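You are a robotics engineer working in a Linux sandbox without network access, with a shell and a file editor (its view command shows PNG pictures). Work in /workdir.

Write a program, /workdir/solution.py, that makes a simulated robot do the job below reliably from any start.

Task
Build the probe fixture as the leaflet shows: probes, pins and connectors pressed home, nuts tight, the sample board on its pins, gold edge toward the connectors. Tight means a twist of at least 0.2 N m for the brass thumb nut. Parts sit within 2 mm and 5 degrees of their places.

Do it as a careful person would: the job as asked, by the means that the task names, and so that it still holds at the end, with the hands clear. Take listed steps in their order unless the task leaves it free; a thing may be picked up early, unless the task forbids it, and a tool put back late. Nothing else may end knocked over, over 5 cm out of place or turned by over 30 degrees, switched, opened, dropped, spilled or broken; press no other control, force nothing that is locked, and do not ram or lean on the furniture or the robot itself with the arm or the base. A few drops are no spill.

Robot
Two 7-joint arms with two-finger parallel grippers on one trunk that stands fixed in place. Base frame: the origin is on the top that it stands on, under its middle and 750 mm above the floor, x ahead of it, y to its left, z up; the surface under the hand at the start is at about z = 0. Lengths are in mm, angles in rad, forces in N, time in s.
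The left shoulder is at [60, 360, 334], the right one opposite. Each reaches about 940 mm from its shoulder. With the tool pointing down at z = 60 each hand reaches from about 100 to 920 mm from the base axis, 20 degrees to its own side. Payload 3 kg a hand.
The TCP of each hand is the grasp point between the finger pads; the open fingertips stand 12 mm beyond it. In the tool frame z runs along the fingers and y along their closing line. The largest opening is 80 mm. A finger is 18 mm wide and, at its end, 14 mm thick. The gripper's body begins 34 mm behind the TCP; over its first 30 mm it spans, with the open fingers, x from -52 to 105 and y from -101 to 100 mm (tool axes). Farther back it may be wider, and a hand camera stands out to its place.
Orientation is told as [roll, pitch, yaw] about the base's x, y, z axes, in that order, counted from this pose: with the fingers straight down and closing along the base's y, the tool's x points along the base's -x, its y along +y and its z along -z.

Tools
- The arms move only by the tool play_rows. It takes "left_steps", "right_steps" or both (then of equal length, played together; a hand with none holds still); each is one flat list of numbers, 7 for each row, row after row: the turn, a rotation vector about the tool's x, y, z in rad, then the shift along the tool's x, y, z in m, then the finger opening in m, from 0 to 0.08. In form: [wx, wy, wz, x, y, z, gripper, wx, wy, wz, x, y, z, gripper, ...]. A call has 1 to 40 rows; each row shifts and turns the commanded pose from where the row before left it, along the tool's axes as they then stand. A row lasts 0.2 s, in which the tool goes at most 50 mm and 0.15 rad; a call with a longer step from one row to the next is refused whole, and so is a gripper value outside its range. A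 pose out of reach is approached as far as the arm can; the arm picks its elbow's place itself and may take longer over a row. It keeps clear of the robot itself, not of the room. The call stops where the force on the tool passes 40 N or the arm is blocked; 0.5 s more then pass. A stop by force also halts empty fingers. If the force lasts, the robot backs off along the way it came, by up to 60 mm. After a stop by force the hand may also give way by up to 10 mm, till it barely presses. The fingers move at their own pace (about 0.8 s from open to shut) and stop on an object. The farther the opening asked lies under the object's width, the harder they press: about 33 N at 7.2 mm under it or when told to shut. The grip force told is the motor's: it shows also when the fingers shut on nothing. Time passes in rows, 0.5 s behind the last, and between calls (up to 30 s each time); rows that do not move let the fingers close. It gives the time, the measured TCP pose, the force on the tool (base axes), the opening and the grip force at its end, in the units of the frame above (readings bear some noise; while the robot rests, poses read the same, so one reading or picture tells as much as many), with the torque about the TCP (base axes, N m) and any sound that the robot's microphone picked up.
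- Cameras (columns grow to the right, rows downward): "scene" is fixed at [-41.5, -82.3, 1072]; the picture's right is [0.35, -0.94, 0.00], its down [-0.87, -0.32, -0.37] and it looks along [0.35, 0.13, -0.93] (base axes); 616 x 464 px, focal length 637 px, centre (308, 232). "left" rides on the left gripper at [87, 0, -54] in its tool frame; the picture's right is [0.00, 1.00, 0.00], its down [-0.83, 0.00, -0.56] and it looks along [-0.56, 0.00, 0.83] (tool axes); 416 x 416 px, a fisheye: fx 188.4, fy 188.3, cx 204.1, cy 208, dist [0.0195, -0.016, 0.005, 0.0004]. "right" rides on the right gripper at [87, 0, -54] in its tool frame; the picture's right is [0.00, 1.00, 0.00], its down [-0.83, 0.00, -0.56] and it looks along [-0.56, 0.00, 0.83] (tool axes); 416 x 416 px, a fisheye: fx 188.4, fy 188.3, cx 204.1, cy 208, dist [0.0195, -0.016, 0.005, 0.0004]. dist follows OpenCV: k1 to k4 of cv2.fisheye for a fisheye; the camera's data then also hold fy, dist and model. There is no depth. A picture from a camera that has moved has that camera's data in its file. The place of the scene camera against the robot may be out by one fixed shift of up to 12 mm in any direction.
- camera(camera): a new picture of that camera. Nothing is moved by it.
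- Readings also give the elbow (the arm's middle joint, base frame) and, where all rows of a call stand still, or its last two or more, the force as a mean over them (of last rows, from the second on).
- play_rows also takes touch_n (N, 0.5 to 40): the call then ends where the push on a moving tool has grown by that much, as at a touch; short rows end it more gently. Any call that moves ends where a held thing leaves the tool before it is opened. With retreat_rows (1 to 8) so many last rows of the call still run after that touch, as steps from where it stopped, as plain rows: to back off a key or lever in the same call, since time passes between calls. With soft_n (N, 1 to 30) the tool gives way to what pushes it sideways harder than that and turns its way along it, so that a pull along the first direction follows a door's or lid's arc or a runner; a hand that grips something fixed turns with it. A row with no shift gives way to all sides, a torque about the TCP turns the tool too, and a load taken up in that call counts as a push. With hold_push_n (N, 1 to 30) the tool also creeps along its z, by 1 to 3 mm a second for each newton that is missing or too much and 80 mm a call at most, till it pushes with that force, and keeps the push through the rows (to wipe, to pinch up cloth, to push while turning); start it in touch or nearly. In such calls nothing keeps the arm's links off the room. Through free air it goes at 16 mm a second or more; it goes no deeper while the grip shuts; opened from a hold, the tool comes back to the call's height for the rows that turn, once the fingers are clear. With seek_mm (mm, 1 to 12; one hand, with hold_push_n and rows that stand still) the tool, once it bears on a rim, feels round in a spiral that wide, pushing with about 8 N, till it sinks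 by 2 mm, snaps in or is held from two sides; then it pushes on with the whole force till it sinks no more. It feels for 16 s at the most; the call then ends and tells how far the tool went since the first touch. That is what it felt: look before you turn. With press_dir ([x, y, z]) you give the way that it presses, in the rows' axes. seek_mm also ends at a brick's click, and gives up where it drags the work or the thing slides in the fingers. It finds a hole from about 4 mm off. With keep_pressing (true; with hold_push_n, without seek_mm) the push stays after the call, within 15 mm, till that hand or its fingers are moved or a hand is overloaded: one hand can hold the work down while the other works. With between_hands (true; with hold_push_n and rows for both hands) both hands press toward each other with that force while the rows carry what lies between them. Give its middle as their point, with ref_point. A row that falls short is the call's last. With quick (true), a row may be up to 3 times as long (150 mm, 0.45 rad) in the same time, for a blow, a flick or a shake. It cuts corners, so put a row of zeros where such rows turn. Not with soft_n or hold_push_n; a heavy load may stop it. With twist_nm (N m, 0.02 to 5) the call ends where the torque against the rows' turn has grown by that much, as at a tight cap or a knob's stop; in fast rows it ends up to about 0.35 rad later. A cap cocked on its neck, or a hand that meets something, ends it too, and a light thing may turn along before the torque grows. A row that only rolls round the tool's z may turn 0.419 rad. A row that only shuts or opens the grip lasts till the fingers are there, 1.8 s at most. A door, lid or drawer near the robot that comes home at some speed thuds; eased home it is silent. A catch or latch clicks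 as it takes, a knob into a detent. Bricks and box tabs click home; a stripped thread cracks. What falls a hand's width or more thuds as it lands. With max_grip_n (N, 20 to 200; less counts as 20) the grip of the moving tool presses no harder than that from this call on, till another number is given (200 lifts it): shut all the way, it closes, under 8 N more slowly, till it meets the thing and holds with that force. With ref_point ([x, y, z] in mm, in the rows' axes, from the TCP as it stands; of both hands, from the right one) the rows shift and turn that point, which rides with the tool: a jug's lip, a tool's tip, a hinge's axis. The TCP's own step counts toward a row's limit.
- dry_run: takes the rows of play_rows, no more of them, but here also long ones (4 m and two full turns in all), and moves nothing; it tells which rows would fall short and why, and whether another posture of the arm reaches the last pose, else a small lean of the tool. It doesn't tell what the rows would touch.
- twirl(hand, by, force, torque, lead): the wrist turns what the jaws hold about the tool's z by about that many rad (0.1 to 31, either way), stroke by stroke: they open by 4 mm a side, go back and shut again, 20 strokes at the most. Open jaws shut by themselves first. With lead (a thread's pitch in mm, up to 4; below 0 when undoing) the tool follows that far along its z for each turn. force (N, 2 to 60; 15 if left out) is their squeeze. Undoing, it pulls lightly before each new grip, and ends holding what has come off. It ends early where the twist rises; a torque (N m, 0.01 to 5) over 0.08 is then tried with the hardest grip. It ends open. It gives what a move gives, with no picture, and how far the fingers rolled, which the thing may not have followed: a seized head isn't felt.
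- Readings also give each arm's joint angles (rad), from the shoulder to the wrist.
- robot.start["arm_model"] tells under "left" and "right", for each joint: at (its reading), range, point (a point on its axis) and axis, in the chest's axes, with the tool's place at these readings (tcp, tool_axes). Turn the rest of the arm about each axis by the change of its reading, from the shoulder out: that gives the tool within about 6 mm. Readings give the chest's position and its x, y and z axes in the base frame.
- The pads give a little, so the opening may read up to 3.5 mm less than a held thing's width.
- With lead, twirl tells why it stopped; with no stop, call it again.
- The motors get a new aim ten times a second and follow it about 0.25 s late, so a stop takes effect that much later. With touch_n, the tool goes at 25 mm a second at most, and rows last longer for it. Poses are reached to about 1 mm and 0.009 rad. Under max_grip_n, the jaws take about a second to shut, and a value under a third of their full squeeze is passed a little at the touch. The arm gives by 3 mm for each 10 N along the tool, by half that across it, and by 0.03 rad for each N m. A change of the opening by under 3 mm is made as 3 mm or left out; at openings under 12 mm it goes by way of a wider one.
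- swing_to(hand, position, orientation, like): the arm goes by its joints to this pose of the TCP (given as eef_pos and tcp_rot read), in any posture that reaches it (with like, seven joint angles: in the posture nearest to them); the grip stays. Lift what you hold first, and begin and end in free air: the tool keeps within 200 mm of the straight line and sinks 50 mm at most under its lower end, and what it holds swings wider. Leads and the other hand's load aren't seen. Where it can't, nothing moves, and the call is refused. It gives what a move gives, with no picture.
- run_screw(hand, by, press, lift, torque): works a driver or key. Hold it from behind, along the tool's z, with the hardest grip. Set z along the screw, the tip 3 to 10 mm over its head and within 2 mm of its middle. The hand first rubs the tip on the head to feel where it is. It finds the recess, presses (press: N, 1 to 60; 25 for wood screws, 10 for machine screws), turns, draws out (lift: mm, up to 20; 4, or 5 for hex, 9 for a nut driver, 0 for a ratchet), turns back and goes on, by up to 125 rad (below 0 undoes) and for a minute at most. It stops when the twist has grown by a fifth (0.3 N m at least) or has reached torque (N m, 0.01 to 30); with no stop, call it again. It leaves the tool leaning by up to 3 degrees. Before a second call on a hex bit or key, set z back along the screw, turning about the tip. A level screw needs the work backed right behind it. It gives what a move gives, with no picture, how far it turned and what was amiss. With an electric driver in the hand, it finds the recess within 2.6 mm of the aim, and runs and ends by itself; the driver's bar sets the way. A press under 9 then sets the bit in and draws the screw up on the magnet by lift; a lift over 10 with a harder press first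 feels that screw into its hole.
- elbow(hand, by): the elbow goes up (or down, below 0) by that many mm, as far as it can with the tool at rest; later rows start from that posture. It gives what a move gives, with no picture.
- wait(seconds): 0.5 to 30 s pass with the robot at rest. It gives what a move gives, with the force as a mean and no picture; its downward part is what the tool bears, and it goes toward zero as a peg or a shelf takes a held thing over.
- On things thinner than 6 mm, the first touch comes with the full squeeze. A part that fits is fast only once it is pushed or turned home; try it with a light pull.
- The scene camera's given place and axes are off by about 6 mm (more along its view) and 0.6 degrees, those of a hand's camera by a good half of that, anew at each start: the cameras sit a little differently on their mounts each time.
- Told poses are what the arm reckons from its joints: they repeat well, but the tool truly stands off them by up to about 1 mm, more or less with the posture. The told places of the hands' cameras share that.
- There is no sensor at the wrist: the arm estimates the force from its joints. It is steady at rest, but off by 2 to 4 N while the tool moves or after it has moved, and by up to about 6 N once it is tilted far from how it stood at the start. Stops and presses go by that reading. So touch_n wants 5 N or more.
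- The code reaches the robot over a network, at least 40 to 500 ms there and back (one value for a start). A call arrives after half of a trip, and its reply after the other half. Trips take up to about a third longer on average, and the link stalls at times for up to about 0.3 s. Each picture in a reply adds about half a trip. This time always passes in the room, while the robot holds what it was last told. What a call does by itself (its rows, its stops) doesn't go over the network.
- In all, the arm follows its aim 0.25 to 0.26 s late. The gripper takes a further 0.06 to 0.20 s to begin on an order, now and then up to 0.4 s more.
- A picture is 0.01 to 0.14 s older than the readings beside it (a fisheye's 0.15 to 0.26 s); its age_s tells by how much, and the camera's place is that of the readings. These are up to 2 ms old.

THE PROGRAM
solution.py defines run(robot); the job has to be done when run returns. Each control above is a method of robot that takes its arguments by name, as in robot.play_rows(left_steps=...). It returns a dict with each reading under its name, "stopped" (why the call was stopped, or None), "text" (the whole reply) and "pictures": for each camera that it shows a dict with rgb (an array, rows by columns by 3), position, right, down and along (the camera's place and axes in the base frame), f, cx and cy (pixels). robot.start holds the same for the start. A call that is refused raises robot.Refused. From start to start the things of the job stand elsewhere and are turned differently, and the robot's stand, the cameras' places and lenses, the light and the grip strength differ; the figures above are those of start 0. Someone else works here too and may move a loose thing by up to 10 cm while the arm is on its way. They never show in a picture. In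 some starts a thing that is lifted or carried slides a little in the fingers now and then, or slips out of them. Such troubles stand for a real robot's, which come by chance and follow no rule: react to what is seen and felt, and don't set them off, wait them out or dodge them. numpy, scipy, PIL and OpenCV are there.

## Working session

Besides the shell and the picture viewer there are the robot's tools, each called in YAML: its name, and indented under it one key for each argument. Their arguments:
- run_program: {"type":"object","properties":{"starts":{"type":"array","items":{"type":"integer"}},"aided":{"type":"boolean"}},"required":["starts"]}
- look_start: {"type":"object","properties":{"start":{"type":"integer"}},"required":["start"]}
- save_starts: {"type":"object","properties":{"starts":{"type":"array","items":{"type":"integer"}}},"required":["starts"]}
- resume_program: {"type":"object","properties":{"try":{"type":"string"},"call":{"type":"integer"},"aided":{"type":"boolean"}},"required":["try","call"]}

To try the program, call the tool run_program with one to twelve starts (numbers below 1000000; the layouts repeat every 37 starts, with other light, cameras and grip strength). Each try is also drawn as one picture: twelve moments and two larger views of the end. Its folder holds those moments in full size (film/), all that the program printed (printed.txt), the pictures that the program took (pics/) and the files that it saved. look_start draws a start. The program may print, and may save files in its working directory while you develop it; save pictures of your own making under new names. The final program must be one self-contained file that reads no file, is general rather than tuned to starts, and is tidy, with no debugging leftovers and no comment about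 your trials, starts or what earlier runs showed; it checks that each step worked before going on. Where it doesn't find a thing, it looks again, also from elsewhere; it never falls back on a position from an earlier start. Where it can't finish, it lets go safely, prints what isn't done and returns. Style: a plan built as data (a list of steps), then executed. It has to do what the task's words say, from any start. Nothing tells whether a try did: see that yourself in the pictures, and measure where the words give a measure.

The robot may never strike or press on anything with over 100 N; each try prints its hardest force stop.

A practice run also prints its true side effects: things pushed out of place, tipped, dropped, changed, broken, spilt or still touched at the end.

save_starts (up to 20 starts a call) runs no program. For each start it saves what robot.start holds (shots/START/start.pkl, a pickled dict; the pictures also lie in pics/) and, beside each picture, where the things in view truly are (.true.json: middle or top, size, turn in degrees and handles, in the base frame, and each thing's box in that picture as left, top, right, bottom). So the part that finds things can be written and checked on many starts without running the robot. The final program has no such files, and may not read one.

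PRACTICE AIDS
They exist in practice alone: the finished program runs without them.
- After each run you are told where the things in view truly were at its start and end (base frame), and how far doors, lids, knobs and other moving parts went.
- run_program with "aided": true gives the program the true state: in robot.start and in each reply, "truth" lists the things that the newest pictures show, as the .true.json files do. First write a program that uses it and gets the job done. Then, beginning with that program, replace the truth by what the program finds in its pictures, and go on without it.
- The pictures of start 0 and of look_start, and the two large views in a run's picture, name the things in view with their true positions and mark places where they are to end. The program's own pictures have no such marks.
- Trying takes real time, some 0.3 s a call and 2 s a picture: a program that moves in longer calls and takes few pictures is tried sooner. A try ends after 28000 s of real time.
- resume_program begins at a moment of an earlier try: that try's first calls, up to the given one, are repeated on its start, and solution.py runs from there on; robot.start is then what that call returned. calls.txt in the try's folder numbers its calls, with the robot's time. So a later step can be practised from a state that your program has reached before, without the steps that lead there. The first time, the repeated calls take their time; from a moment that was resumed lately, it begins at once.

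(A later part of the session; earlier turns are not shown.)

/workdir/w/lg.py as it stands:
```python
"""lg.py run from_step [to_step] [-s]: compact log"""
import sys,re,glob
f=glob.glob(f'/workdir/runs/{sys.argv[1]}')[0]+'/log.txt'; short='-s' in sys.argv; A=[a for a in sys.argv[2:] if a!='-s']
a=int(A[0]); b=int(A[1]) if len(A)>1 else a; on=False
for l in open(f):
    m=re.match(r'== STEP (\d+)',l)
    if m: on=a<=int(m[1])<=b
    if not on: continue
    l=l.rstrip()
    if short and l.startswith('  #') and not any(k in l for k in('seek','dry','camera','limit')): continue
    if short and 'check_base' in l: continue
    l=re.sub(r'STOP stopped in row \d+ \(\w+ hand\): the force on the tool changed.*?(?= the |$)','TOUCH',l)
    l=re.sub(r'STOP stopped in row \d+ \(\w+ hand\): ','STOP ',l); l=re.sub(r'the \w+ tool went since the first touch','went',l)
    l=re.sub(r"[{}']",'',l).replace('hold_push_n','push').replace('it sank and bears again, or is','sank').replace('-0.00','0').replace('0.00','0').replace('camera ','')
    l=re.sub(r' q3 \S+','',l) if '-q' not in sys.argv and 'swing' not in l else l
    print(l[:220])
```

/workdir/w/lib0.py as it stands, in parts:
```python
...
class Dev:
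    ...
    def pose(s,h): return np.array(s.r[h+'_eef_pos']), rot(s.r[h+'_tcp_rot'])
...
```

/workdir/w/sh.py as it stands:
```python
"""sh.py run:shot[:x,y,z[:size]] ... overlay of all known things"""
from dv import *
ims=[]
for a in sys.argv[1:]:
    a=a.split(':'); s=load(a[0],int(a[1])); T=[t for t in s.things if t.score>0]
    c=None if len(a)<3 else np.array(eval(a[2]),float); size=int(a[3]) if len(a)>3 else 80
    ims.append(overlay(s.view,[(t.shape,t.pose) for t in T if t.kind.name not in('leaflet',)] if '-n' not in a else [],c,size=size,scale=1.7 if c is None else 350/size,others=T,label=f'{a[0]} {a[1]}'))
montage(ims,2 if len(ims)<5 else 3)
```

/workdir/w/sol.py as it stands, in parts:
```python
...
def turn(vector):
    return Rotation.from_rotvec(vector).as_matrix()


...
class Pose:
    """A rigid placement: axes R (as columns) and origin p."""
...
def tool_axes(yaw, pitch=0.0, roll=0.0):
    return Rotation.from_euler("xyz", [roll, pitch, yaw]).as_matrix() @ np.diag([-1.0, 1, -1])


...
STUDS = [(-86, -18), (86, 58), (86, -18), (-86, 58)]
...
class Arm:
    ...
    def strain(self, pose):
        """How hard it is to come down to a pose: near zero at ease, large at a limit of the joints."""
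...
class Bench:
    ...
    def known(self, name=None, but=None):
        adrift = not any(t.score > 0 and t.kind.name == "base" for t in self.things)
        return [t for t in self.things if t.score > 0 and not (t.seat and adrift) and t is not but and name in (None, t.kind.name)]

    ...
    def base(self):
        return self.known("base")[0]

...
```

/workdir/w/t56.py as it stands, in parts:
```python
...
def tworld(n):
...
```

```bash
cd /workdir/w && cat t56.py; python3 lg.py 024_start10 19 19 -s | cut -c1-190 | grep -v -E "shot" | head -14; python3 lg.py 024_start10 14 14 | cut -c1-190 | grep -v -E "shot" | head -14
```

```text
"""planner on truth worlds"""
from t24 import *
import json
def tworld(n):
    T={}
    for f in glob.glob(f'/workdir/shots/{n}/pics/*.true.json'):
        for t in json.load(open(f))['things']: T[(t['name'],tuple(t['centre']))]=t
    job=Job(fake()); job.bulky=np.zeros((0,3)); other=[]
    for t in T.values():
        nm=NAMES.get(t['name'],t['name'])
        if nm not in KINDS: other.append((nm,t['centre'],t['size'])); continue
        k=KINDS[nm]; R=turn(np.radians(t['yaw'])*Z)@turn(np.radians(t['tilt'])*(Y if k.round else X)); c=(k.shape.cloud.min(0)+k.shape.cloud.max(0))/2
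        po=Pose(R,np.array(t['centre'])-R@c)
        if t['tilt']<3: po.p[2]=t['foot_top_z'][0]
        job.things.append(Thing(k.shape,po,k,None,0.6))
    return job,other
if __name__=='__main__':
  for n in map(int,sys.argv[1:]):
    job,other=tworld(n); out=[]; t00=time.process_time()
    if not job.known('base'): print(n,'no base'); continue
    for step in PLAN[1:]:
        loose=[t for t in job.known(step.part) if not t.seat]
        if not loose: out.append('?'); continue
        t0=time.process_time(); seat=job.base.pose@step.seat
        try: way=job.choose(loose,seat)
        except Mishap: print('  ',step.part,'NONE',descr(loose[0].shape,loose[0].pose)); out.append('NONE'); continue
        dt=time.process_time()-t0
        out.append(f"{way.pick.arm.side[0]}{way.cost:.0f}{'H' if way.tool else '' if way.place else 'R'}")
        if way.cost>12 or (step.part=='plate' and way.cost>5): print('  ',step.part,f'{way.cost:.1f} {dt:.1f}s',descr(way.thing.shape,way.thing.pose),'|',hd(way.pick),'|',hd(way.place) if way.place else 'RELAY')
        way.thing.seat=step.seat; job.move_base(job.base.pose)
    print(n,' '.join(out),f'{time.process_time()-t00:.0f}s',flush=True)
```

```bash
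cd /workdir/w && cat t24.py | head -20; cat > t59.py <<'E'
from t56 import *
for n in range(37):
    job,other=tworld(n)
    if not job.known('base'): print(n,'no base'); continue
    out=[]
    for x,y in STUDS:
        seat=job.base.pose@Pose(p=(x,y,69)); res=[]
        for lean in (0,.07,.13,.26,.52):
            best=0,''
            for sg in (1,-1):
                R=tool_axes(0)@turn(sg*lean*Y); g=Pose(R,15.5*Z)
                for arm in job.arms:
                    ok=np.array([arm.strain(Pose(turn(a*Z),seat.p)@g)<3 for a in np.arange(0,6.28,.1)]); run=m=0
                    for o in np.r_[ok,ok]: run=(run+1)*o; m=max(m,run)
                    best=max(best,(m,arm.side[0]))
            res.append(f'{best[0]/10:.1f}{best[1]}')
            if best[0]>=20: break
        if len(res)>1: out.append(f"({seat.p[0]:.0f},{seat.p[1]:.0f}) "+' '.join(res))
    print(n,np.round(job.base.pose.p[:2]),round(np.degrees(job.base.pose.yaw)),np.round(job.arms[1].shoulder),' | '.join(out),flush=True)
E
OMP_NUM_THREADS=1 python3 t59.py
```

```text
from dv import *
import time,os,types
np.set_printoptions(precision=0,suppress=True,linewidth=200)
def fake():
    st=pickle.load(open('/workdir/shots/0/start.pkl','rb')); return types.SimpleNamespace(start=st)
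def world(run):
    job=Job(fake()); f=f'/workdir/w/world_{run}.pkl'
    if os.path.exists(f):
        L,job.bulky=pickle.load(open(f,'rb'))
        for n,R,p,s in L: job.things.append(Thing(LEAFLET_STAND if n=='leaflet' else KINDS[n].shape,Pose(R,p),KINDS[n],None,s))
        return job
    t0=time.process_time()
    S=shots(run); M=calib(run); V=views_of(S,[0,1,2,3,4,5,10,11,12,13,14],M); job.look_closer=lambda t,v:job.note(t)
    job.bulky=find_bulky(V,(90,620,-700,800)); job.locate([KINDS[n] for n in LARGE],V,TABLE,[17])
    V+=views_of(S,[8,9],M); tray=job.known('tray')[0]
    job.locate([k for k in KINDS.values() if k.name not in LARGE],V,np.clip(around(tray.middle,260),(70,70,-700,-700),(540,540,700,700)),[5])
    print(run,f'{time.process_time()-t0:.0f}s',' '.join(f'{t.kind.name[:4]}{t.score*100:.0f}' for t in job.things),'missing',[k.name for k in KINDS.values() if job.missing(k)])
    pickle.dump(([(t.kind.name,t.pose.R,t.pose.p,t.score) for t in job.things],job.bulky),open(f,'wb')); return job
def hd(h):
    tool=h.pose@h.grip.pose; tilt,yaw,tw=h.arm.bearing(tool)
0 [316. 130.] -172 [ 60. 360. 334.] 
1 [315. 165.] -90 [ 60. 360. 334.] 
2 [315. 165.] -90 [ 60. 360. 334.] 
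3 [308. 106.] 158 [ 60. 360. 334.] 
4 [264. 196.] 178 [ 60. 360. 334.] (179,217) 0.0r 1.1r 1.9r 2.1r
5 [250. 174.] 162 [ 60. 360. 334.] (174,218) 0.0r 0.0r 1.9r 2.0r
6 [300. 184.] 171 [ 60. 360. 334.] 
7 [280. 182.] -162 [ 60. 360. 334.] 
8 [315. 215.] -90 [ 60. 360. 334.] 
9 [315. 115.] -90 [ 60. 360. 334.] 
10 [282. 215.] 19 [ 60. 360. 334.] (182,242) 0.0r 0.0r 0.0r 1.8r 2.1r
11 [276. 165.] -100 [ 60. 360. 334.] 
12 [361. 107.] 99 [ 60. 360. 334.] 
13 [234. 163.] 76 [ 60. 360. 334.] (199,260) 0.0r 0.0r 0.6r 1.8r 2.2r
14 [315. 165.] -90 [ 60. 360. 334.] 
15 [315. 115.] -90 [ 60. 360. 334.] 
16 [271. 163.] 161 [ 60. 360. 334.] 
17 [235. 163.] 83 [ 60. 360. 334.] (188,255) 0.0r 0.0r 0.0r 1.7r 2.1r
18 [248.  64.] -165 [ 60. 360. 334.] 
19 [315. 215.] -90 [ 60. 360. 334.] 
20 [315. 165.] -90 [ 60. 360. 334.] 
21 [221.  30.] 174 [ 60. 360. 334.] 
22 [343. 177.] -174 [ 60. 360. 334.] 
23 [233.  69.] 157 [ 60. 360. 334.] 
24 [223.  61.] -14 [ 60. 360. 334.] 
25 [264. 140.] 175 [ 60. 360. 334.] 
26 [ 260. -151.] 16 [ 60. 360. 334.] 
27 [324. 184.] -11 [ 60. 360. 334.] 
28 [313. 149.] 1 [ 60. 360. 334.] 
29 [289. 146.] -168 [ 60. 360. 334.] 
30 [224. 168.] 145 [ 60. 360. 334.] (120,170) 0.0r 2.0r | (164,232) 0.0r 0.0r 0.0r 1.7r 2.0r
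31 [315. 165.] -90 [ 60. 360. 334.] 
32 [254. 166.] -150 [ 60. 360. 334.] 
33 [315. 215.] -90 [ 60. 360. 334.] 
34 [270. 196.] -175 [ 60. 360. 334.] (183,206) 0.0r 2.1r
35 [278. 150.] -96 [ 60. 360. 334.] 
36 [236. 162.] -154 [ 60. 360. 334.] 
```

```bash
cd /workdir/w && grep -h -E "^WAY.* nut" ../runs/024*/log.txt ../runs/026*/log.txt | grep -v -E "t0 z[0-9]+ play7" | grep -v RELAY| cut -c1-150 | head; grep -l -E "^WAY.* nut.*t(15|30|45) z[0-9]+ play7" ../runs/0*/log.txt; python3 lg.py 026_start5 18 18 -s | grep -v -E "shot|dry" | cut -c1-170 | head -12; python3 lg.py 026_start5 10 10 -s | grep -v -E "shot" | cut -c1-190 | head -50
```

```text
WAY 8.4 nut (455.3,-211.3,12.4) t48.2 y-0.9 | r c1.8 g3.2 w25 t3 z21 play13 | r c3.4 g3.2 w25 t45 z88 play7 
../runs/024_start24/log.txt
== STEP 18 the nut at (86, -18) after call 604 at 1311s
WAY 15.4 nut (369.8,-95.3,15.1) t0.0 y-4.0 | r c0.4 g0.0 w25 t0 z23 play13 | RELAY
   grasp: nut 0.65 (369.6,-94.9,15.3) t0.2 y86.3
DO set_down
MISHAP the nut was laid where it can be gripped better
DO hunt
NOTE nut 0.64 (142.7,-13.2,7.9) t0.0 y-7.4
WAY 15.0 nut (142.7,-13.2,7.9) t0.0 y-7.4 | r c0.0 g0.0 w25 t0 z16 play13 | RELAY
   grasp: nut 0.71 (142.7,-13.0,8.1) t0.1 y127.4
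DO set_down
MISHAP the nut was laid where it can be gripped better
DO hunt
== STEP 10 the green connector at (45, -66) after call 258 at 424s
WAY 24.6 green connector (391.4,-175.2,13.3) t90.0 y54.6 | l c7.6 g0.0SNATCH w29 t0 z21 play4 | RELAY
   grasp: green connector 0.50 (390.9,-174.8,13.5) t90.1 y53.1
DO set_down
MISHAP the green connector was laid where it can be gripped better
DO hunt
DO look_closer
NOTE green connector 0.55 (140.9,-7.7,6.4) t90.0 y23.9
WAY 16.3 green connector (140.9,-7.7,6.4) t90.0 y23.9 | l c6.2 g3.0 w34 t15 z13 play13 | r c2.2 g0.0 w13 t0 z62 play7 HANDOVER
  #294 579s dry left hand would fall short: row 11 (row 11: the arm would meet the robots body; short by 5.0 mm and 0.0 rad; no clear posture reaches the last pose from here; it does with th
MISHAP the left arm doesnt reach the place in that posture
WAY 17.8 green connector (140.9,-7.7,6.4) t90.0 y23.9 | r c0.5 g2.2 w34 t0 z13 play13 | RELAY
   grasp: green connector 0.69 (141.1,-7.5,6.5) t89.7 y22.7
DO set_down
MISHAP the green connector was laid where it can be gripped better
DO hunt
DO look_closer
NOTE green connector 0.59 (139.2,-9.6,6.7) t90.0 y52.6
WAY 16.7 green connector (139.2,-9.6,6.7) t90.0 y52.6 | l c6.7 g3.0 w34 t15 z14 play13 | r c2.2 g0.0 w13 t0 z62 play7 HANDOVER
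   grasp: green connector 0.65 (138.8,-8.8,6.5) t90.0 y52.0
DO hand_over
HOLD (350.2,-5.5,255.9) t53.1 y0.2 tcp in part (0.0,6.7,12.6) lean (-105.6,-0.1) best 0.47
  #347 739s dry right hand would fall short: row 6 (row 6: the arm would meet the other arm; short by 26.0 mm and 0.087 rad; another posture of the arm reaches the last pose)
MISHAP the right arm doesnt reach the place in that posture
  #350 742s dry right hand would fall short: row 6 (row 6: the arm would meet the other arm; short by 26.0 mm and 0.087 rad; another posture of the arm reaches the last pose)
MISHAP the right arm doesnt reach the place in that posture
HOLD (228.2,251.7,149.9) t0.8 y161.9 tcp in part (-0.1,0.0,24.9) lean (-0.0,-0.8) best 0.57
HOLD (229.2,251.2,71.4) t0.6 y162.2 tcp in part (-0.0,0.0,25.0) lean (-0.0,-0.2) best 0.54
   as_seen: green connector 0.75 (227.8,251.1,51.6) t0.2 y162.0
   as_seen: green connector 0.73 (228.0,251.0,52.1) t0.2 y162.0
   as_seen: green connector 0.43 (227.6,251.1,57.7) t0.1 y162.0
```

```bash
cd /workdir/w && for f in ../runs/026*/log.txt; do echo "$(echo $f | cut -d/ -f3): $(grep -E 'fall short|out of reach' $f | grep -oE '\(row [0-9]+: [a-z0-9 '"'"']+' | sed -E 's/\(row [0-9]+: //' | sort | uniq -c | tr '\n' ';' | tr -s ' ')"; done; for r in 23 24; do python3 lg.py 026_start$r 0 20 -s | grep -E "STEP|MISHAP|REFUS" | cut -c1-100 | awk '/STEP/{s=$0;next}{if(s){print s; s=""} print}'; done
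```

```text
026_start10: 
026_start12: 
026_start2:  2 the arm would meet the other arm;
026_start20:  2 the arm would meet the other arm;
026_start23: 
026_start24: 
026_start26:  6 joint 4 at its end ; 1 the arm would meet the robot's body;
026_start3: 
026_start5:  2 the arm would meet the other arm; 1 the arm would meet the robot's body;
026_start6: 
026_start8: 
026_start9: 
== STEP 0 finding the parts after call 0 at 0s
  REFUSED swing_to it found no way there; nothing moved
== STEP 5 the blue probe at (-28, 37) after call 140 at 234s
MISHAP the blue probe slipped out of the fingers
== STEP 8 the pin at (56, 20) after call 239 at 427s
MISHAP the pin slipped out of the fingers
```

```bash
cd /workdir/w && python3 lg.py 026_start23 0 0 -q | cut -c1-230 | tail -14; python3 lg.py 026_start24 5 5 | cut -c1-170 | head -14;  python3 lg.py 026_start24 8 8 | cut -c1-170 | head -12; tail -4 ../runs/026_start24/log.txt | cut -c1-200; tail -3 ../runs/026_start5/log.txt | cut -c1-200;  tail -3 ../runs/026_start23/log.txt | cut -c1-200; grep STEP ../runs/026_start23/log.txt | tail -2
```

```text
NOTE nut 0.72 (334.8,-260.1,15.0) t0.0 y16.2
NOTE nut 0.54 (335.0,-109.7,15.2) t0.0 y-3.7
NOTE spacer 0.63 (380.8,-259.8,22.0) t0.0 y3.8 TRUE (381,-260,22) t0 y-90
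NOTE spacer 0.53 (380.9,-109.5,22.4) t0.0 y-4.0 TRUE (381,-110,22) t0 y-90
NOTE spacer 0.43 (400.6,-186.6,22.0) t0.0 y-7.6 TRUE (401,-187,22) t0 y128
NOTE green connector 0.63 (437.0,-272.2,21.2) t0.0 y-50.1
DO look_closer
  #60 119s l 32r  (219.3,-294.0,136.5) (0,0.35,-0.52) F (-0,-1,-0) Mz-0.23 o80.0 g0 q7 0.96 q3 0.77
  #61 119s left shot 16
  #62 120s l 1r  (219.6,-294.2,159.6) (0,0.35,-0.52) F (1,-1,-1) Mz-0.04 o80.0 g0 q7 0.96 q3 0.78
  REFUSED swing_to it found no way there; nothing moved
  #64 122s l 6r  (213.2,-290.5,192.0) (0,0.35,-0.52) F (-0,-0,-0) Mz-0.10 o80.0 g0 q7 0.97 q3 0.81
  #65 122s left shot 17
NOTE spacer 0.98 (190.1,-277.5,8.7) t90.0 y2.6 TRUE (192,-277,8) t90 y93
== STEP 5 the blue probe at (-28, 37) after call 140 at 234s
WAY 2.5 blue probe (288.6,-159.7,32.0) t0.0 y-93.1 | r c1.4 g0.6 w11 t0 z36 play13 | r c0.4 g0.6 w11 t0 z63 play7
  #142 245s l 34r  (261.6,738.9,342.2) (0,0,-0.01) F (-1,-1,-0) Mz-0.08 o17.8 g0 q7 -1.07
  #143 247s r 1r  (260.0,-739.2,340.2) (0,0,0) F (1,2,-0) Mz0.07 o24.1 g0 q7 -0.82
  #144 249s r swing_to hand: right, position: [259.9, -740.0, 340.2], orientation: [0.0, 0.0, 0.0], like: [-1.0863183977578734, -0.473, -0.0, 2.424, -0.323, 1.119, -1.086
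  #146 255s r 28r  (288.8,-159.7,91.3) (0,0,0.47) F (-1,2,1) Mz0.07 o24.1 g0 q7 -0.10
  #147 255s right shot 34
   grasp: blue probe 0.57 (288.9,-160.2,32.0) t0.1 y26.9 TRUE (289,-160,32) t0 y-90
  #148 257s r 4r touch_n: 6 (289.0,-159.3,70.0) (0,0,0.47) F (0,0,1) Mz0.03 o24.1 g0 q7 0.47
  #149 260s r 5r touch_n: 6 (288.9,-159.5,37.2) (0,0,0.47) F (0,1,3) Mz0.16 o24.1 g0 q7 1.04
  #150 261s r 1r  (288.8,-159.6,37.1) (0,0,0.47) F (0,1,3) Mz0.16 o9.8 g31 q7 1.04
  #151 262s r 4r  (288.6,-159.9,66.5) (0,0,0.47) F (-0,2,-2) Mz-0.12 o9.8 g31 q7 0.56
  #152 264s r 3r  (288.4,-159.9,159.5) (0,0,0.47) F (0,2,-1) Mz-0.08 o9.8 g31 q7 -0.02
  #153 266s r swing_to hand: right, position: [288.8818275587805, -160.02717815188436, 160.0], orientation: [005077771972894773, 009598448386616276, 0.4687066323713225], 
== STEP 8 the pin at (56, 20) after call 239 at 427s
WAY 0.7 pin (243.4,-259.8,37.4) t0.0 y-92.1 | l c0.5 g0.0 w12 t0 z46 play13 | l c0.2 g0.0 w12 t0 z72 play7
  #241 433s l 18r  (242.8,-259.7,100.2) (0,0,-2.13) F (-0,-1,2) Mz-0.07 o25.1 g0 q7 -0.59
  #242 433s left shot 52
   grasp: pin 0.38 (242.8,-259.3,37.3) t0.3 y-122.1 TRUE (243,-260,38) t0 y-90
  #243 436s l 4r touch_n: 6 (243.0,-259.6,78.3) (0,0,-2.14) F (-1,-2,1) Mz0.05 o25.1 g0 q7 -0.58
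  #244 438s l 5r touch_n: 6 (242.5,-259.0,45.3) (0,0,-2.13) F (-2,-0,1) Mz-0.08 o25.1 g0 q7 -0.56
  #245 439s l 1r  (242.7,-259.1,45.5) (0,0,-2.13) F (-1,-1,1) Mz-0.09 o11.3 g31 q7 -0.56
  #246 441s l 4r  (242.7,-259.0,75.1) (0,0,-2.13) F (-2,0,-0) Mz-0.04 o11.3 g31 q7 -0.57
  #248 444s l 20r  (254.4,-168.6,159.6) (0,-0.01,-1.61) F (-1,-1,-0) Mz-0.04 o0.0 g23 q7 -0.23 STOP the held thing left the tool;  heard: thud
MISHAP the pin slipped out of the fingers
DO hunt
  #264 480s l 12r  (164.4,-179.0,110.5) (0.00,-0.00,-1.58) F (-0,-1,0) Mz-0.04 o79.7 g0 q7 -0.17 q3 0.04 
  #265 480s camera left shot 57
  #267 486s l 16r  (263.5,-263.3,109.7) (-0.00,0.00,-0.52) F (-0,-1,2) Mz0.03 o79.7 g0 q7 0.92 q3 0.36 
  #268 486s camera left shot 58
WAY 15.2 nut (428.1,87.5,7.4) t0.0 y5.0 | l c0.2 g0.0 w25 t0 z15 play13 | RELAY 
  #780 1836s l 18r  (428.2,87.5,70.1) (0.00,0.00,-2.79) F (-2,4,2) Mz0.24 o37.9 g0 q7 -2.04 q3 0.19 
  #781 1836s camera left shot 127
  #257 423s r 18r  (217.1,147.1,160.1) (0.00,-0.01,2.74) F (2,-0,1) Mz0.18 o12.4 g23 q7 -1.25 q3 0.74 
  #258 423s camera right shot 55
HOLD (216.4,147.6,149.3) t0.3 y156.9 tcp in part (-0.8,0.2,24.8) lean (0.1,0.0) best 0.47
== STEP 9 the grey connector at (-45, -66) after call 223 at 363s
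== STEP 10 the green connector at (45, -66) after call 244 at 396s
```

```bash
cd /workdir/w && python3 lg.py 026_start2 15 15 | cut -c1-170 | head -26; python3 lg.py 026_start20 15 15 -q| grep -E "check_base|MISH|NOTE|shot" | cut -c1-170 | head; python3 lg.py 026_start2 9 9 -s | grep -v shot | cut -c1-210 | head
```

```text
== STEP 15 the plate at (0, 20) after call 408 at 866s
WAY 5.6 plate (252.5,496.3,28.0) t0.0 y-9.4 | l c2.2 g1.6 w10 t30 z40 play13 | l c1.9 g1.6 w10 t30 z85 play7
  #410 874s r 35r  (259.7,-739.7,341.7) (0,0,0) F (0,1,-1) Mz-0.01 o23.1 g0 q7 -0.47
  #412 879s l 16r  (272.1,446.9,88.1) (0.01,0.52,-0.16) F (-4,0,0) Mz0.18 o23.1 g0 q7 -0.18
  #413 879s left shot 78
   grasp: plate 0.84 (253.1,496.5,28.0) t0.3 y170.6 TRUE (252,497,27) t0 y171
  #414 881s l 4r touch_n: 6 (262.0,449.7,69.6) (-0.01,0.52,-0.17) F (-2,1,1) Mz0.28 o23.1 g0 q7 -0.16
  #415 883s l 5r touch_n: 6 (245.7,451.6,41.2) (-0.01,0.52,-0.17) F (-2,0,1) Mz0.23 o23.1 g0 q7 -0.08
  #416 884s l 1r  (245.7,451.6,41.3) (-0.01,0.52,-0.17) F (-2,-0,1) Mz0.23 o9.9 g30 q7 -0.08
  #417 888s l 5r  (245.6,451.9,70.9) (0,0.52,-0.16) F (-3,1,-3) Mz-0.11 o9.9 g30 q7 -0.16
  #419 902s l 21r  (420.7,165.4,161.1) (0,0.53,-1.56) F (-1,2,-3) Mz0.10 o9.9 g30 q7 -0.54
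  #420 902s left shot 79
HOLD (465.2,166.0,142.5) t1.4 y90.5 TRUE (465,167,141) t2 y91 tcp in part (-0.3,44.9,26.5) lean (-1.5,-30.7) best 0.66
   check_base: base 0.56 (314.7,164.3,39.7) t0.0 y-90.0 TRUE (315,165,40) t0 y-90
  #421 930s cpu3 l 4r  (290.2,164.6,164.7) (0.03,0.54,-1.55) F (2,2,-2) Mz0.17 o9.9 g30 q7 -0.51
  #422 931s l 3r  (289.6,164.3,129.9) (0.03,0.54,-1.55) F (1,1,0) Mz0.25 o9.9 g30 q7 -0.40
  #423 931s left shot 80
HOLD (334.5,164.5,112.2) t0.2 y89.9 TRUE (335,166,110) t0 y90 tcp in part (-0.3,45.0,26.5) lean (-1.5,-30.7) best 0.69
  #424 948s cpu2 l 3r  (289.9,163.9,124.0) (0.03,0.54,-1.55) F (1,0,0) Mz0.27 o9.9 g30 q7 -0.38
  #425 951s l 10r touch_n: 6 (290.6,163.7,91.8) (0.04,0.54,-1.55) F (1,1,-1) Mz0.34 o9.9 g30 q7 -0.23 TOUCH
  #426 953s l 1r  (290.7,163.6,91.8) (0.04,0.54,-1.55) F (1,1,1) Mz0.37 o17.7 g0 q7 -0.23
  #427 954s l 4r  (290.1,163.7,141.4) (0.04,0.54,-1.55) F (0,1,-1) Mz0.01 o17.7 g0 q7 -0.43
  #428 954s left shot 81
   check_base: base 0.23 (314.7,164.5,39.5) t0.0 y-89.8 TRUE (315,165,40) t0 y-90
   check_base: base 0.12 (308.1,164.4,39.5) t0.0 y-89.9 TRUE (315,165,40) t0 y-90
   check_base: base 0.01 (297.5,163.6,39.5) t0.0 y-90.3 TRUE (315,165,40) t0 y-90
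  #441 1003s left shot 84
  #448 1017s left shot 85
   check_base: base 0.58 (314.4,164.4,39.7) t0.0 y-90.1 TRUE (315,165,40) t0 y-90
  #451 1022s left shot 86
  #456 1030s left shot 87
   check_base: base 0.22 (314.2,164.2,39.4) t0.0 y-90.0 TRUE (315,165,40) t0 y-90
   check_base: base 0.07 (304.9,164.3,39.5) t0.0 y-90.1 TRUE (315,165,40) t0 y-90
   check_base: base 0.08 (315.2,154.7,39.5) t0.0 y-98.8 TRUE (315,165,40) t0 y-90
MISHAP the base isnt where it was
  #459 1034s left shot 88
== STEP 9 the grey connector at (-45, -66) after call 268 at 442s
WAY 17.2 grey connector (405.4,4.7,14.2) t90.0 y-109.3 | l c7.7 g3.7 w44 t15 z21 play13 | r c0.9 g0.0 w13 t0 z62 play7 HANDOVER
   grasp: grey connector 0.65 (405.7,4.9,14.0) t89.9 y-109.2 TRUE (406,5,14) t90 y-110
DO hand_over
HOLD (350.3,-9.8,258.5) t52.6 y0.1 TRUE (350,-8,257) t53 y0 tcp in part (-0.0,7.4,7.8) lean (-104.9,-0.1) best 0.41
  #293 640s dry right hand would fall short: row 8 (row 8: the arm would meet the other arm; short by 7.0 mm and 0.052 rad; another posture of the arm reaches the last pose)
MISHAP the right arm doesnt reach the place in that posture
  #296 642s dry right hand would fall short: row 8 (row 8: the arm would meet the other arm; short by 7.0 mm and 0.052 rad; another posture of the arm reaches the last pose)
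MISHAP the right arm doesnt reach the place in that posture
HOLD (250.1,209.9,148.7) t0.2 y-90.1 TRUE (250,209,146) t0 y90 tcp in part (-0.0,0.1,25.3) lean (0.0,-0.2) best 0.41
```

```bash
cd /workdir/w && python3 lg.py 026_start2 9 9 -q | cut -c1-180 | sed -n 12,36p; python3 sh.py 026_start2:81 026_start2:87 026_start2:80 026_start20:$(python3 lg.py 026_start20 15 15 | grep -B6 "base isnt" | grep -oE "shot [0-9]+" | tail -1 | cut -d' ' -f2)
```

```text
  #278 608s left shot 53
HOLD (350.3,-9.8,258.5) t52.6 y0.1 TRUE (350,-8,257) t53 y0 tcp in part (-0.0,7.4,7.8) lean (-104.9,-0.1) best 0.41
  #279 610s r 1r  (256.5,-739.8,337.2) (0,0,0) F (-0,1,0) Mz0 o23.1 g0 q7 -0.86 q3 -0.61
  #280 612s r swing_to hand: right, position: [257.22499841668633, -739.7551469191194, 337.79632227207446], orientation: [0.0, 0.0, 0.0], like: [-1.0917905569300124, -0.447, -0.0, 
  #282 620s r 34r  (349.9,-62.6,298.2) (-0.92,0,-3.14) F (1,-1,-2) Mz0.24 o23.1 g0 q7 -3.57 q3 0.02
  #283 620s right shot 54
  #284 622s r 4r touch_n: 6 (350.1,-45.4,284.5) (-0.92,0,-3.14) F (1,-0,-1) Mz0.28 o23.1 g0 q7 -3.63 q3 0.04
  #285 625s r 5r touch_n: 6 (350.7,-18.5,265.5) (-0.92,0,-3.14) F (1,-1,-1) Mz0.17 o23.1 g0 q7 -3.65 q3 -0.90
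  #286 626s r 1r  (350.6,-18.7,265.2) (-0.92,0,-3.14) F (1,-1,-1) Mz0.25 o12.2 g30 q7 -3.65 q3 -0.90
  #287 628s l 1r  (350.3,-0.2,260.8) (0,-0.91,-1.57) F (-2,3,-0) Mz-0.12 o50.3 g0 q7 -2.16 q3 0.15
  #288 630s l 6r  (349.6,55.5,302.7) (0,-0.91,-1.57) F (-2,2,-0) Mz-0.14 o50.3 g0 q7 -1.98 q3 0.04
  #290 636s l 27r  (256.3,739.2,340.4) (0,0,0) F (0,1,1) Mz0.03 o50.3 g0 q7 -0.95 q3 -0.40
  #291 638s r 1r  (350.6,-18.6,265.4) (-0.92,0,-3.14) F (1,-0,-1) Mz0.27 o12.2 g30 q7 -3.65 q3 -0.90
  #292 640s r swing_to hand: right, position: [350.59082926467937, -18.70474974550225, 264.83806472352467], orientation: [-0.9189814156079184, 3.610770149253817e-05, -3.13857573021
  #293 640s dry right hand would fall short: row 8 (row 8: the arm would meet the other arm; short by 7.0 mm and 0.052 rad; another posture of the arm reaches the last pose)
MISHAP the right arm doesnt reach the place in that posture
  #294 641s r 1r  (350.8,-18.6,265.0) (-0.92,0,-3.14) F (1,-1,-0) Mz0.17 o12.2 g30 q7 -3.18 q3 -1.15
  #295 642s r swing_to hand: right, position: [350.59082926467937, -18.70474974550225, 264.83806472352467], orientation: [-0.9189814156079184, 3.610770149253817e-05, -3.13857573021
  #296 642s dry right hand would fall short: row 8 (row 8: the arm would meet the other arm; short by 7.0 mm and 0.052 rad; another posture of the arm reaches the last pose)
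MISHAP the right arm doesnt reach the place in that posture
  #298 650s r 35r  (259.0,-739.9,339.7) (0,0,0) F (-0,-0,-1) Mz0.14 o12.2 g30 q7 -0.88 q3 -0.56
  #300 656s r 21r  (372.4,-253.1,254.7) (0,0,2.21) F (-1,0,-0) Mz-0.12 o12.2 g30 q7 -1.77 q3 -0.20
  #301 661s r 21r  (250.2,209.9,160.0) (0,0,-1.57) F (0,0,-0) Mz-0.03 o12.2 g30 q7 -3.43 q3 0.09
  #302 661s right shot 55
HOLD (250.1,209.9,148.7) t0.2 y-90.1 TRUE (250,209,146) t0 y90 tcp in part (-0.0,0.1,25.3) lean (0.0,-0.2) best 0.41
```

View /workdir/w/m.png

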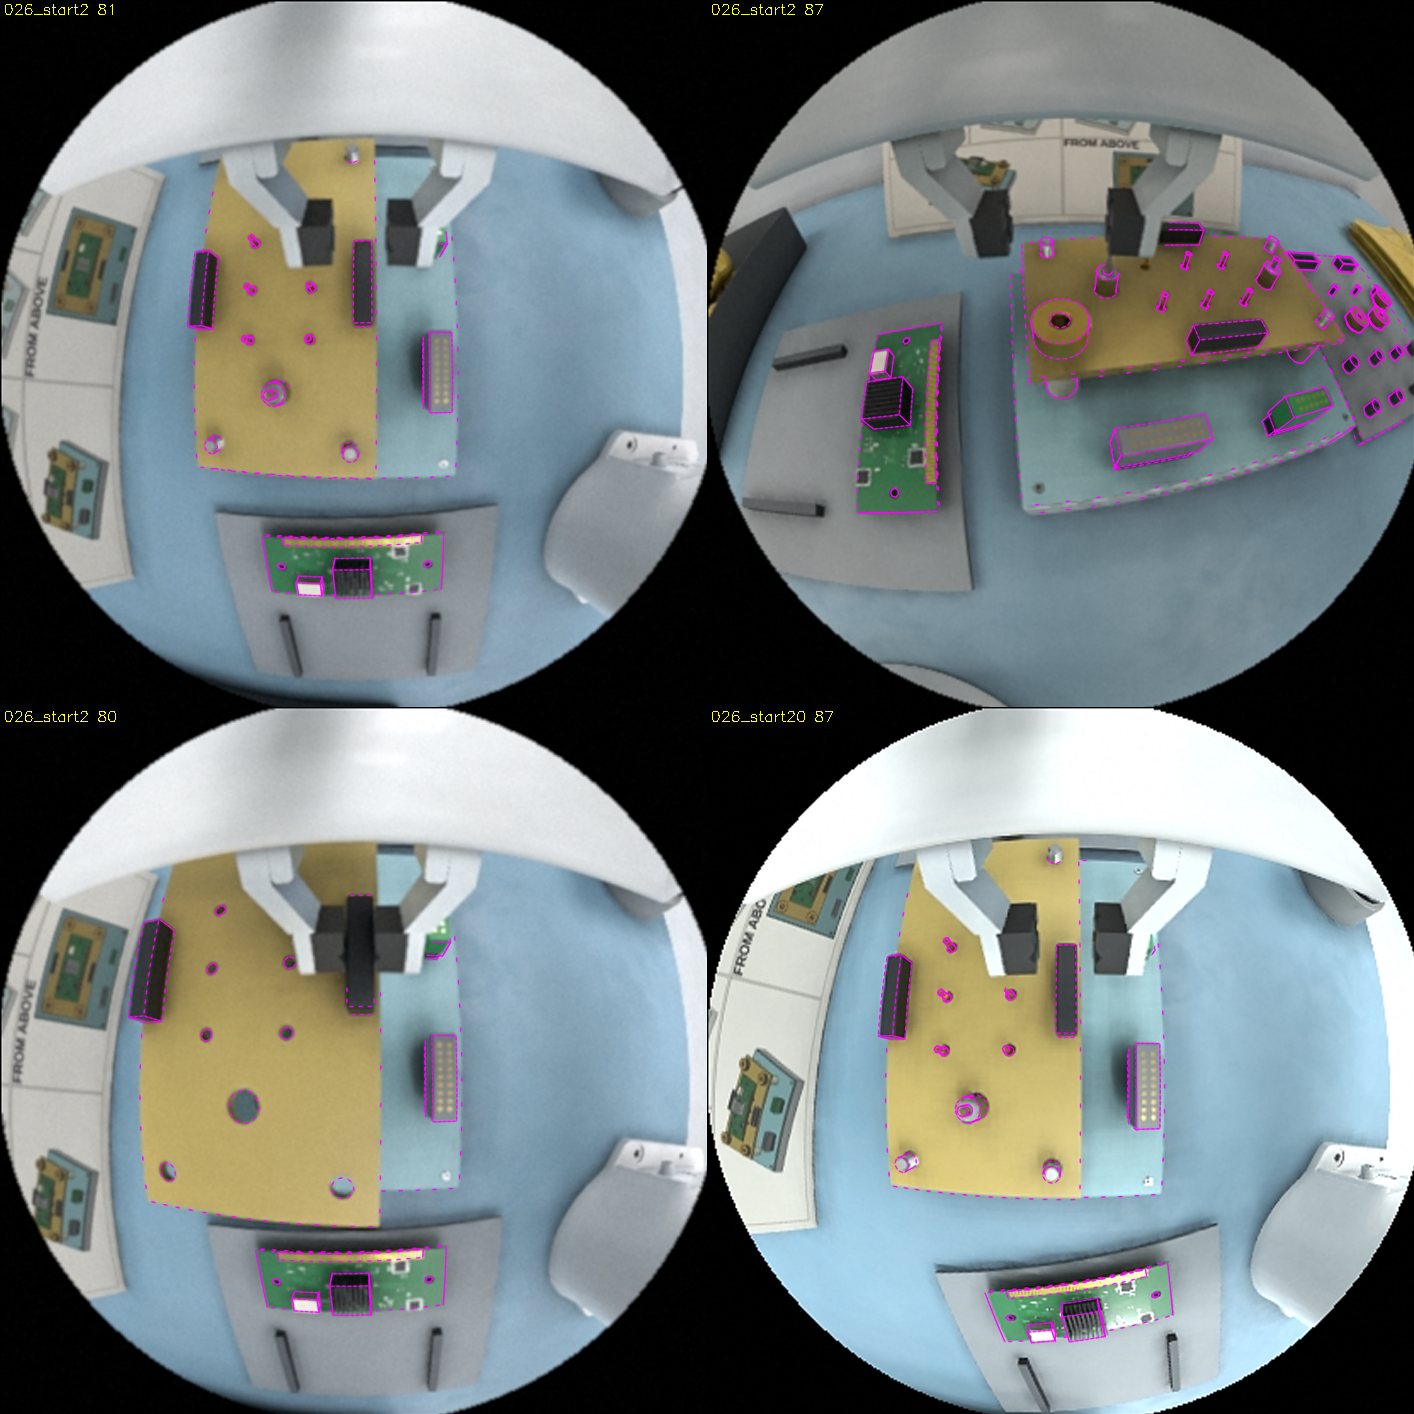

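```bash
cd /workdir/w && python3 ins.py '026*' | cut -c1-200; python3 lg.py 026_start3 9 10 | grep -v -E "check_base|dry" | cut -c1-200 | grep -n -E "WAY|HOLD|MISH|seek|touch_n: 30|STEP" | head -40
```

```text
start10  .P     ..P    ..ps.P .P     .....P .P     .P     .P     !...pS .P    
start12  .P     .P     ...P   .P     .P     .P     .P     .P     .P     .P    
start2   .P     .......P .P     ....P  .P     ..P    .P     .....P ..!!.P .P    
start20  .P     ..pS   .P     ..P    ..P    .P     ......P .P     ..!!.P ...ps.ps.pS
start23  .P     .P     .P     .P     .P     .P     .P     .P     .P           
start24  .P     .P     .P     .P     !...P  .P     .P     !     
start26  .P     .P     .P     .P     .........P ..P    .P     .P     .P     .P    
start3   .....P .P     .P     .P     .P     .P     .P     .P     .ps.ps.ps..!.P .P    
start5   ..pS   .P     .P     ...P   ...P   .P     .P     .P     .P     !!!..!!.P
start6   .P     .P     ....ps....P .P     .P     .P     .P     ...P   .P     .P    
start8   .P     .P     .P     ..P    .P     .P     .P     .P     .P     .P    
start9   ..pS   .P     ..P    .P     .P     .P     ..P    .P     !...P  !...P 
1:== STEP 9 the grey connector at (-45, -66) after call 228 at 480s
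2:WAY 1.8 grey connector (392.3,-114.0,21.7) t0.0 y84.7 | l c0.8 g0.8 w13 t0 z36 play13 | l c0.2 g0.8 w13 t0 z65 play7
12:HOLD (375.0,149.9,145.4) t0.8 y-22.1 TRUE (374,150,145) t1 y158 tcp in part (-1.0,0.2,27.9) lean (-0.0,0.9) best 0.43
15:HOLD (370.2,151.5,67.5) t13.3 y-21.9 TRUE (373,151,70) t2 y158 tcp in part (-0.9,0.2,31.0) lean (-0.1,-12.6) best 0.43
18:  #243 515s l 11r touch_n: 30 (373.0,150.5,69.6) (-0.01,-0.22,-0.38) F (-2,-0,-1) Mz-0.15 o12.2 g38 q7 1.18 TOUCH
19:  #244 532s l 8r push: 26, seek_mm: 3 (370.7,152.0,68.9) (-0.02,-0.20,-0.40) F (1,-2,6) Mz-0.02 o12.2 g38 q7 1.04  went: [-2.5, 1.3, -0.8]
24:HOLD (375.0,149.9,67.8) t0.4 y-21.8 TRUE (377,149,71) t12 y158 tcp in part (-1.3,0.1,30.9) lean (-0.2,-12.7) best 0.39
27:  #251 631s l 11r touch_n: 30 (371.0,151.2,69.2) (-0.01,-0.22,-0.38) F (-4,1,6) Mz0.10 o12.2 g38 q7 1.25 TOUCH
28:  #252 648s l 8r push: 26, seek_mm: 4 (370.7,151.5,69.3) (-0.01,-0.23,-0.37) F (-1,-3,8) Mz-0.17 o12.2 g38 q7 1.31  went: [-0.3, 0.4, 0.2]
33:HOLD (375.7,152.1,68.6) t0.5 y-21.8 TRUE (377,151,71) t11 y158 tcp in part (-1.4,0.1,30.8) lean (-0.2,-12.0) best 0.40
36:  #259 664s l 17r touch_n: 30 (372.5,152.3,76.3) (0.01,-0.21,-0.39) F (-0,1,2) Mz0.13 o12.2 g38 q7 1.08 TOUCH
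37:  #260 669s l 8r push: 26, seek_mm: 6 (372.5,150.6,69.7) (-0.01,-0.24,-0.38) F (-1,-1,2) Mz0.12 o12.2 g38 q7 1.22 STOP sank went: [-0.8, -1.8, -6.5]
46:MISHAP the grey connector didnt go home
61:WAY 0.8 grey connector (137.5,-13.8,14.6) t0.0 y30.0 | r c0.2 g0.0 w13 t0 z26 play13 | r c0.6 g0.0 w13 t0 z63 play7
73:HOLD (374.3,150.1,148.6) t0.1 y157.9 TRUE (374,151,148) t1 y-22 tcp in part (-0.2,-0.1,25.1) lean (-0.1,-0.0) best 0.47
76:HOLD (374.9,150.2,70.5) t0.3 y157.9 TRUE (375,151,70) t1 y-22 tcp in part (-0.2,-0.1,25.1) lean (-0.1,-0.3) best 0.43
79:  #301 800s r 18r touch_n: 30 (375.5,149.3,62.9) (-0.01,0,2.75) F (-2,-4,20) Mz0.08 o12.3 g38 q7 -1.84  heard: snap
87:== STEP 10 the green connector at (45, -66) after call 305 at 806s
88:WAY 1.0 green connector (427.5,-180.6,25.7) t0.0 y-89.6 | r c0.4 g0.0 w13 t0 z37 play13 | r c0.6 g0.0 w13 t0 z62 play7
98:HOLD (293.0,184.4,149.7) t0.2 y157.4 TRUE (293,185,149) t0 y-23 tcp in part (-0.0,-0.2,24.7) lean (0.0,0.0) best 0.56
101:HOLD (292.5,185.0,70.6) t0.6 y157.4 TRUE (292,186,70) t0 y-23 tcp in part (-0.2,-0.2,24.7) lean (0.1,-0.6) best 0.57
104:  #320 840s r 17r touch_n: 30 (292.3,183.5,62.3) (-0.01,-0.01,2.75) F (-1,-2,22) Mz-0.12 o12.3 g38 q7 -1.69  heard: snap
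```

```bash
cd /workdir/w && python3 lg.py 026_start3 9 9 | grep -E "shot|HOLD" | cut -c1-150 | head -9;  python3 lg.py 026_start20 10 10 | grep -v -E "check_base|dry" | cut -c1-170 | head -50
```

```text
  #231 486s left shot 50
  #238 501s left shot 51
HOLD (375.0,149.9,145.4) t0.8 y-22.1 TRUE (374,150,145) t1 y158 tcp in part (-1.0,0.2,27.9) lean (-0.0,0.9) best 0.43
  #240 505s left shot 52
HOLD (370.2,151.5,67.5) t13.3 y-21.9 TRUE (373,151,70) t2 y158 tcp in part (-0.9,0.2,31.0) lean (-0.1,-12.6) best 0.43
  #248 622s left shot 53
HOLD (375.0,149.9,67.8) t0.4 y-21.8 TRUE (377,149,71) t12 y158 tcp in part (-1.3,0.1,30.9) lean (-0.2,-12.7) best 0.39
  #256 654s left shot 54
HOLD (375.7,152.1,68.6) t0.5 y-21.8 TRUE (377,151,71) t11 y158 tcp in part (-1.4,0.1,30.8) lean (-0.2,-12.0) best 0.40
== STEP 10 the green connector at (45, -66) after call 295 at 618s
WAY 15.2 green connector (431.9,-172.0,14.3) t90.0 y54.3 | l c3.6 g2.8 w28 t0 z21 play13 | r c1.3 g2.7 w34 t15 z66 play7 HANDOVER
  #297 635s r 21r  (382.5,-296.3,259.9) (0,-0.01,2.08) F (1,1,-1) Mz-0.02 o19.4 g0 q7 -1.78
  #298 640s r 21r  (259.4,-741.1,339.0) (0,0.01,0) F (0,2,-2) Mz-0.03 o19.4 g0 q7 -0.89
  #300 648s l 34r  (431.0,-171.7,74.2) (0,0,-2.19) F (1,-2,0) Mz-0.05 o41.0 g0 q7 -0.80
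  #301 648s left shot 58
   grasp: green connector 0.63 (432.2,-172.3,14.3) t90.1 y-125.1
  #302 651s l 4r touch_n: 6 (431.5,-172.5,53.7) (0,0,-2.18) F (-2,-1,-1) Mz0.16 o41.0 g0 q7 -0.79
  #303 653s l 5r touch_n: 6 (431.9,-172.3,20.8) (0,0,-2.18) F (1,0,-1) Mz0.08 o41.0 g0 q7 -0.77
  #304 655s l 1r  (431.9,-172.2,20.9) (0,0,-2.18) F (1,-0,-0) Mz0.07 o27.4 g29 q7 -0.77
  #305 656s l 4r  (431.9,-172.2,50.8) (0,0,-2.18) F (2,-0,-1) Mz0.02 o27.4 g29 q7 -0.79
DO hand_over
  #306 658s l 3r  (431.9,-171.5,159.7) (0,0,-2.18) F (-1,-2,-1) Mz0.04 o27.4 g29 q7 -0.86
  #307 660s l swing_to hand: left, position: [432.1508846642906, -172.2136011292865, 159.9604425343829], orientation: [010966312496090147, 009133727628363175, -2.18362056
  #309 665s l 19r  (350.0,-0.4,260.3) (0.92,0,-3.14) F (1,3,4) Mz-0.04 o27.4 g29 q7 -3.63
  #310 665s left shot 59
HOLD (349.8,-5.5,256.1) t37.3 y-179.5 tcp in part (-0.2,-6.6,14.3) lean (90.0,-0.4) best 0.67
  #312 675s r 27r  (350.2,-58.5,300.6) (0,-0.91,1.57) F (1,1,-0) Mz0 o44.1 g0 q7 -1.96
  #313 675s right shot 60
  #314 678s r 4r touch_n: 6 (350.6,-41.3,286.8) (0,-0.91,1.57) F (0,-1,-0) Mz0.07 o44.1 g0 q7 -2.03
  #315 680s r 5r touch_n: 6 (351.0,-15.5,266.3) (0,-0.91,1.57) F (0,-0,-1) Mz0.01 o44.1 g0 q7 -2.13
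  #316 682s r 1r  (349.9,-15.6,266.2) (0,-0.91,1.57) F (-1,-0,-1) Mz-0.04 o33.4 g29 q7 -2.13
  #317 684s l 1r  (350.0,-0.0,260.1) (0.92,0,-3.14) F (2,3,2) Mz-0.03 o34.2 g0 q7 -3.63
  #318 685s l 6r  (349.9,55.7,302.0) (0.92,0,-3.14) F (1,2,3) Mz0.07 o34.2 g0 q7 -3.58
  #320 693s l 34r  (259.3,740.0,340.5) (0,0,0) F (2,-2,-2) Mz0.04 o34.2 g0 q7 -1.39
  #322 699s r 24r  (247.4,120.1,160.6) (0,-0.26,0.01) F (2,-0,1) Mz-0.15 o33.4 g29 q7 1.71
  #323 699s right shot 61
HOLD (249.9,120.1,146.3) t1.9 y90.4 tcp in part (0.0,2.0,28.4) lean (-12.9,-0.0) best 0.68
  #324 702s r 5r  (246.2,118.8,85.2) (0,-0.23,0) F (-1,1,1) Mz-0.11 o33.4 g29 q7 1.87
  #325 702s right shot 62
HOLD (248.1,118.7,70.9) t0.6 y90.3 tcp in part (0.1,1.8,28.3) lean (-12.4,-0.0) best 0.67
  #326 705s r 3r  (246.4,119.7,78.5) (0.01,-0.21,0) F (-1,2,-1) Mz-0.13 o33.4 g30 q7 1.87
  #327 707s r 9r touch_n: 6 (246.5,119.8,72.9) (0.01,-0.21,0) F (-0,2,-1) Mz-0.14 o33.4 g29 q7 1.89 TOUCH
  #328 711s r 17r touch_n: 30 (246.6,120.9,72.8) (0,-0.21,0) F (-1,-0,1) Mz-0.02 o33.4 g28 q7 1.89 STOP the force on the tool change
  #329 718s r 8r push: 26, seek_mm: 3 (246.0,117.9,72.9) (0.02,-0.21,0) F (-0,2,1) Mz-0.09 o33.4 g29 q7 1.90 STOP it sank and bears again, or i went: [-0.6, -3.4, 0.2]
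  #330 719s r 2r  (247.0,119.2,72.7) (0.01,-0.22,0.01) F (-0,0,1) Mz-0.02 o33.4 g29 q7 1.88
  #331 720s r 2r  (246.9,119.3,80.6) (0.01,-0.22,0.01) F (-0,2,1) Mz-0.12 o33.4 g29 q7 1.86
  #332 722s r 2r  (246.9,119.5,84.9) (0.01,-0.22,0.01) F (1,3,1) Mz-0.22 o33.4 g29 q7 1.85
  #333 722s right shot 63
HOLD (248.6,119.5,70.8) t0.3 y90.6 tcp in part (0.0,1.7,28.1) lean (-12.3,-0.1) best 0.69
  #334 725s r 3r  (247.0,119.6,78.6) (0.01,-0.22,0.01) F (0,1,1) Mz-0.16 o33.4 g29 q7 1.87
  #335 727s r 9r touch_n: 6 (246.9,119.5,72.6) (0.01,-0.22,0.01) F (-1,0,1) Mz-0.06 o33.4 g29 q7 1.88 TOUCH
  #336 730s r 16r touch_n: 30 (246.8,120.2,72.6) (0.01,-0.22,0.01) F (-0,1,2) Mz-0.11 o33.4 g29 q7 1.88 STOP the force on the tool change
  #337 736s r 8r push: 26, seek_mm: 4 (246.3,117.7,72.8) (0.02,-0.23,0.02) F (1,2,2) Mz-0.21 o33.4 g29 q7 1.90 STOP it sank and bears again, or i went: [-0.6, -3.2, 0.1]
  #338 737s r 2r  (246.5,119.6,72.4) (0,-0.21,0.01) F (1,0,1) Mz-0.17 o33.4 g29 q7 1.87
  #339 738s r 2r  (246.5,119.6,80.6) (0,-0.21,0.01) F (-1,1,-0) Mz-0.12 o33.4 g28 q7 1.85
  #340 739s r 2r  (246.5,119.5,84.5) (0,-0.21,0) F (0,-0,2) Mz-0.09 o33.4 g28 q7 1.85
  #341 739s right shot 64
HOLD (248.0,119.4,70.6) t0.1 y90.3 tcp in part (0.1,1.5,27.9) lean (-12.4,-0.2) best 0.67
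  #342 742s r 3r  (247.0,119.9,78.8) (0,-0.21,0) F (2,1,0) Mz-0.01 o33.4 g28 q7 1.86
```

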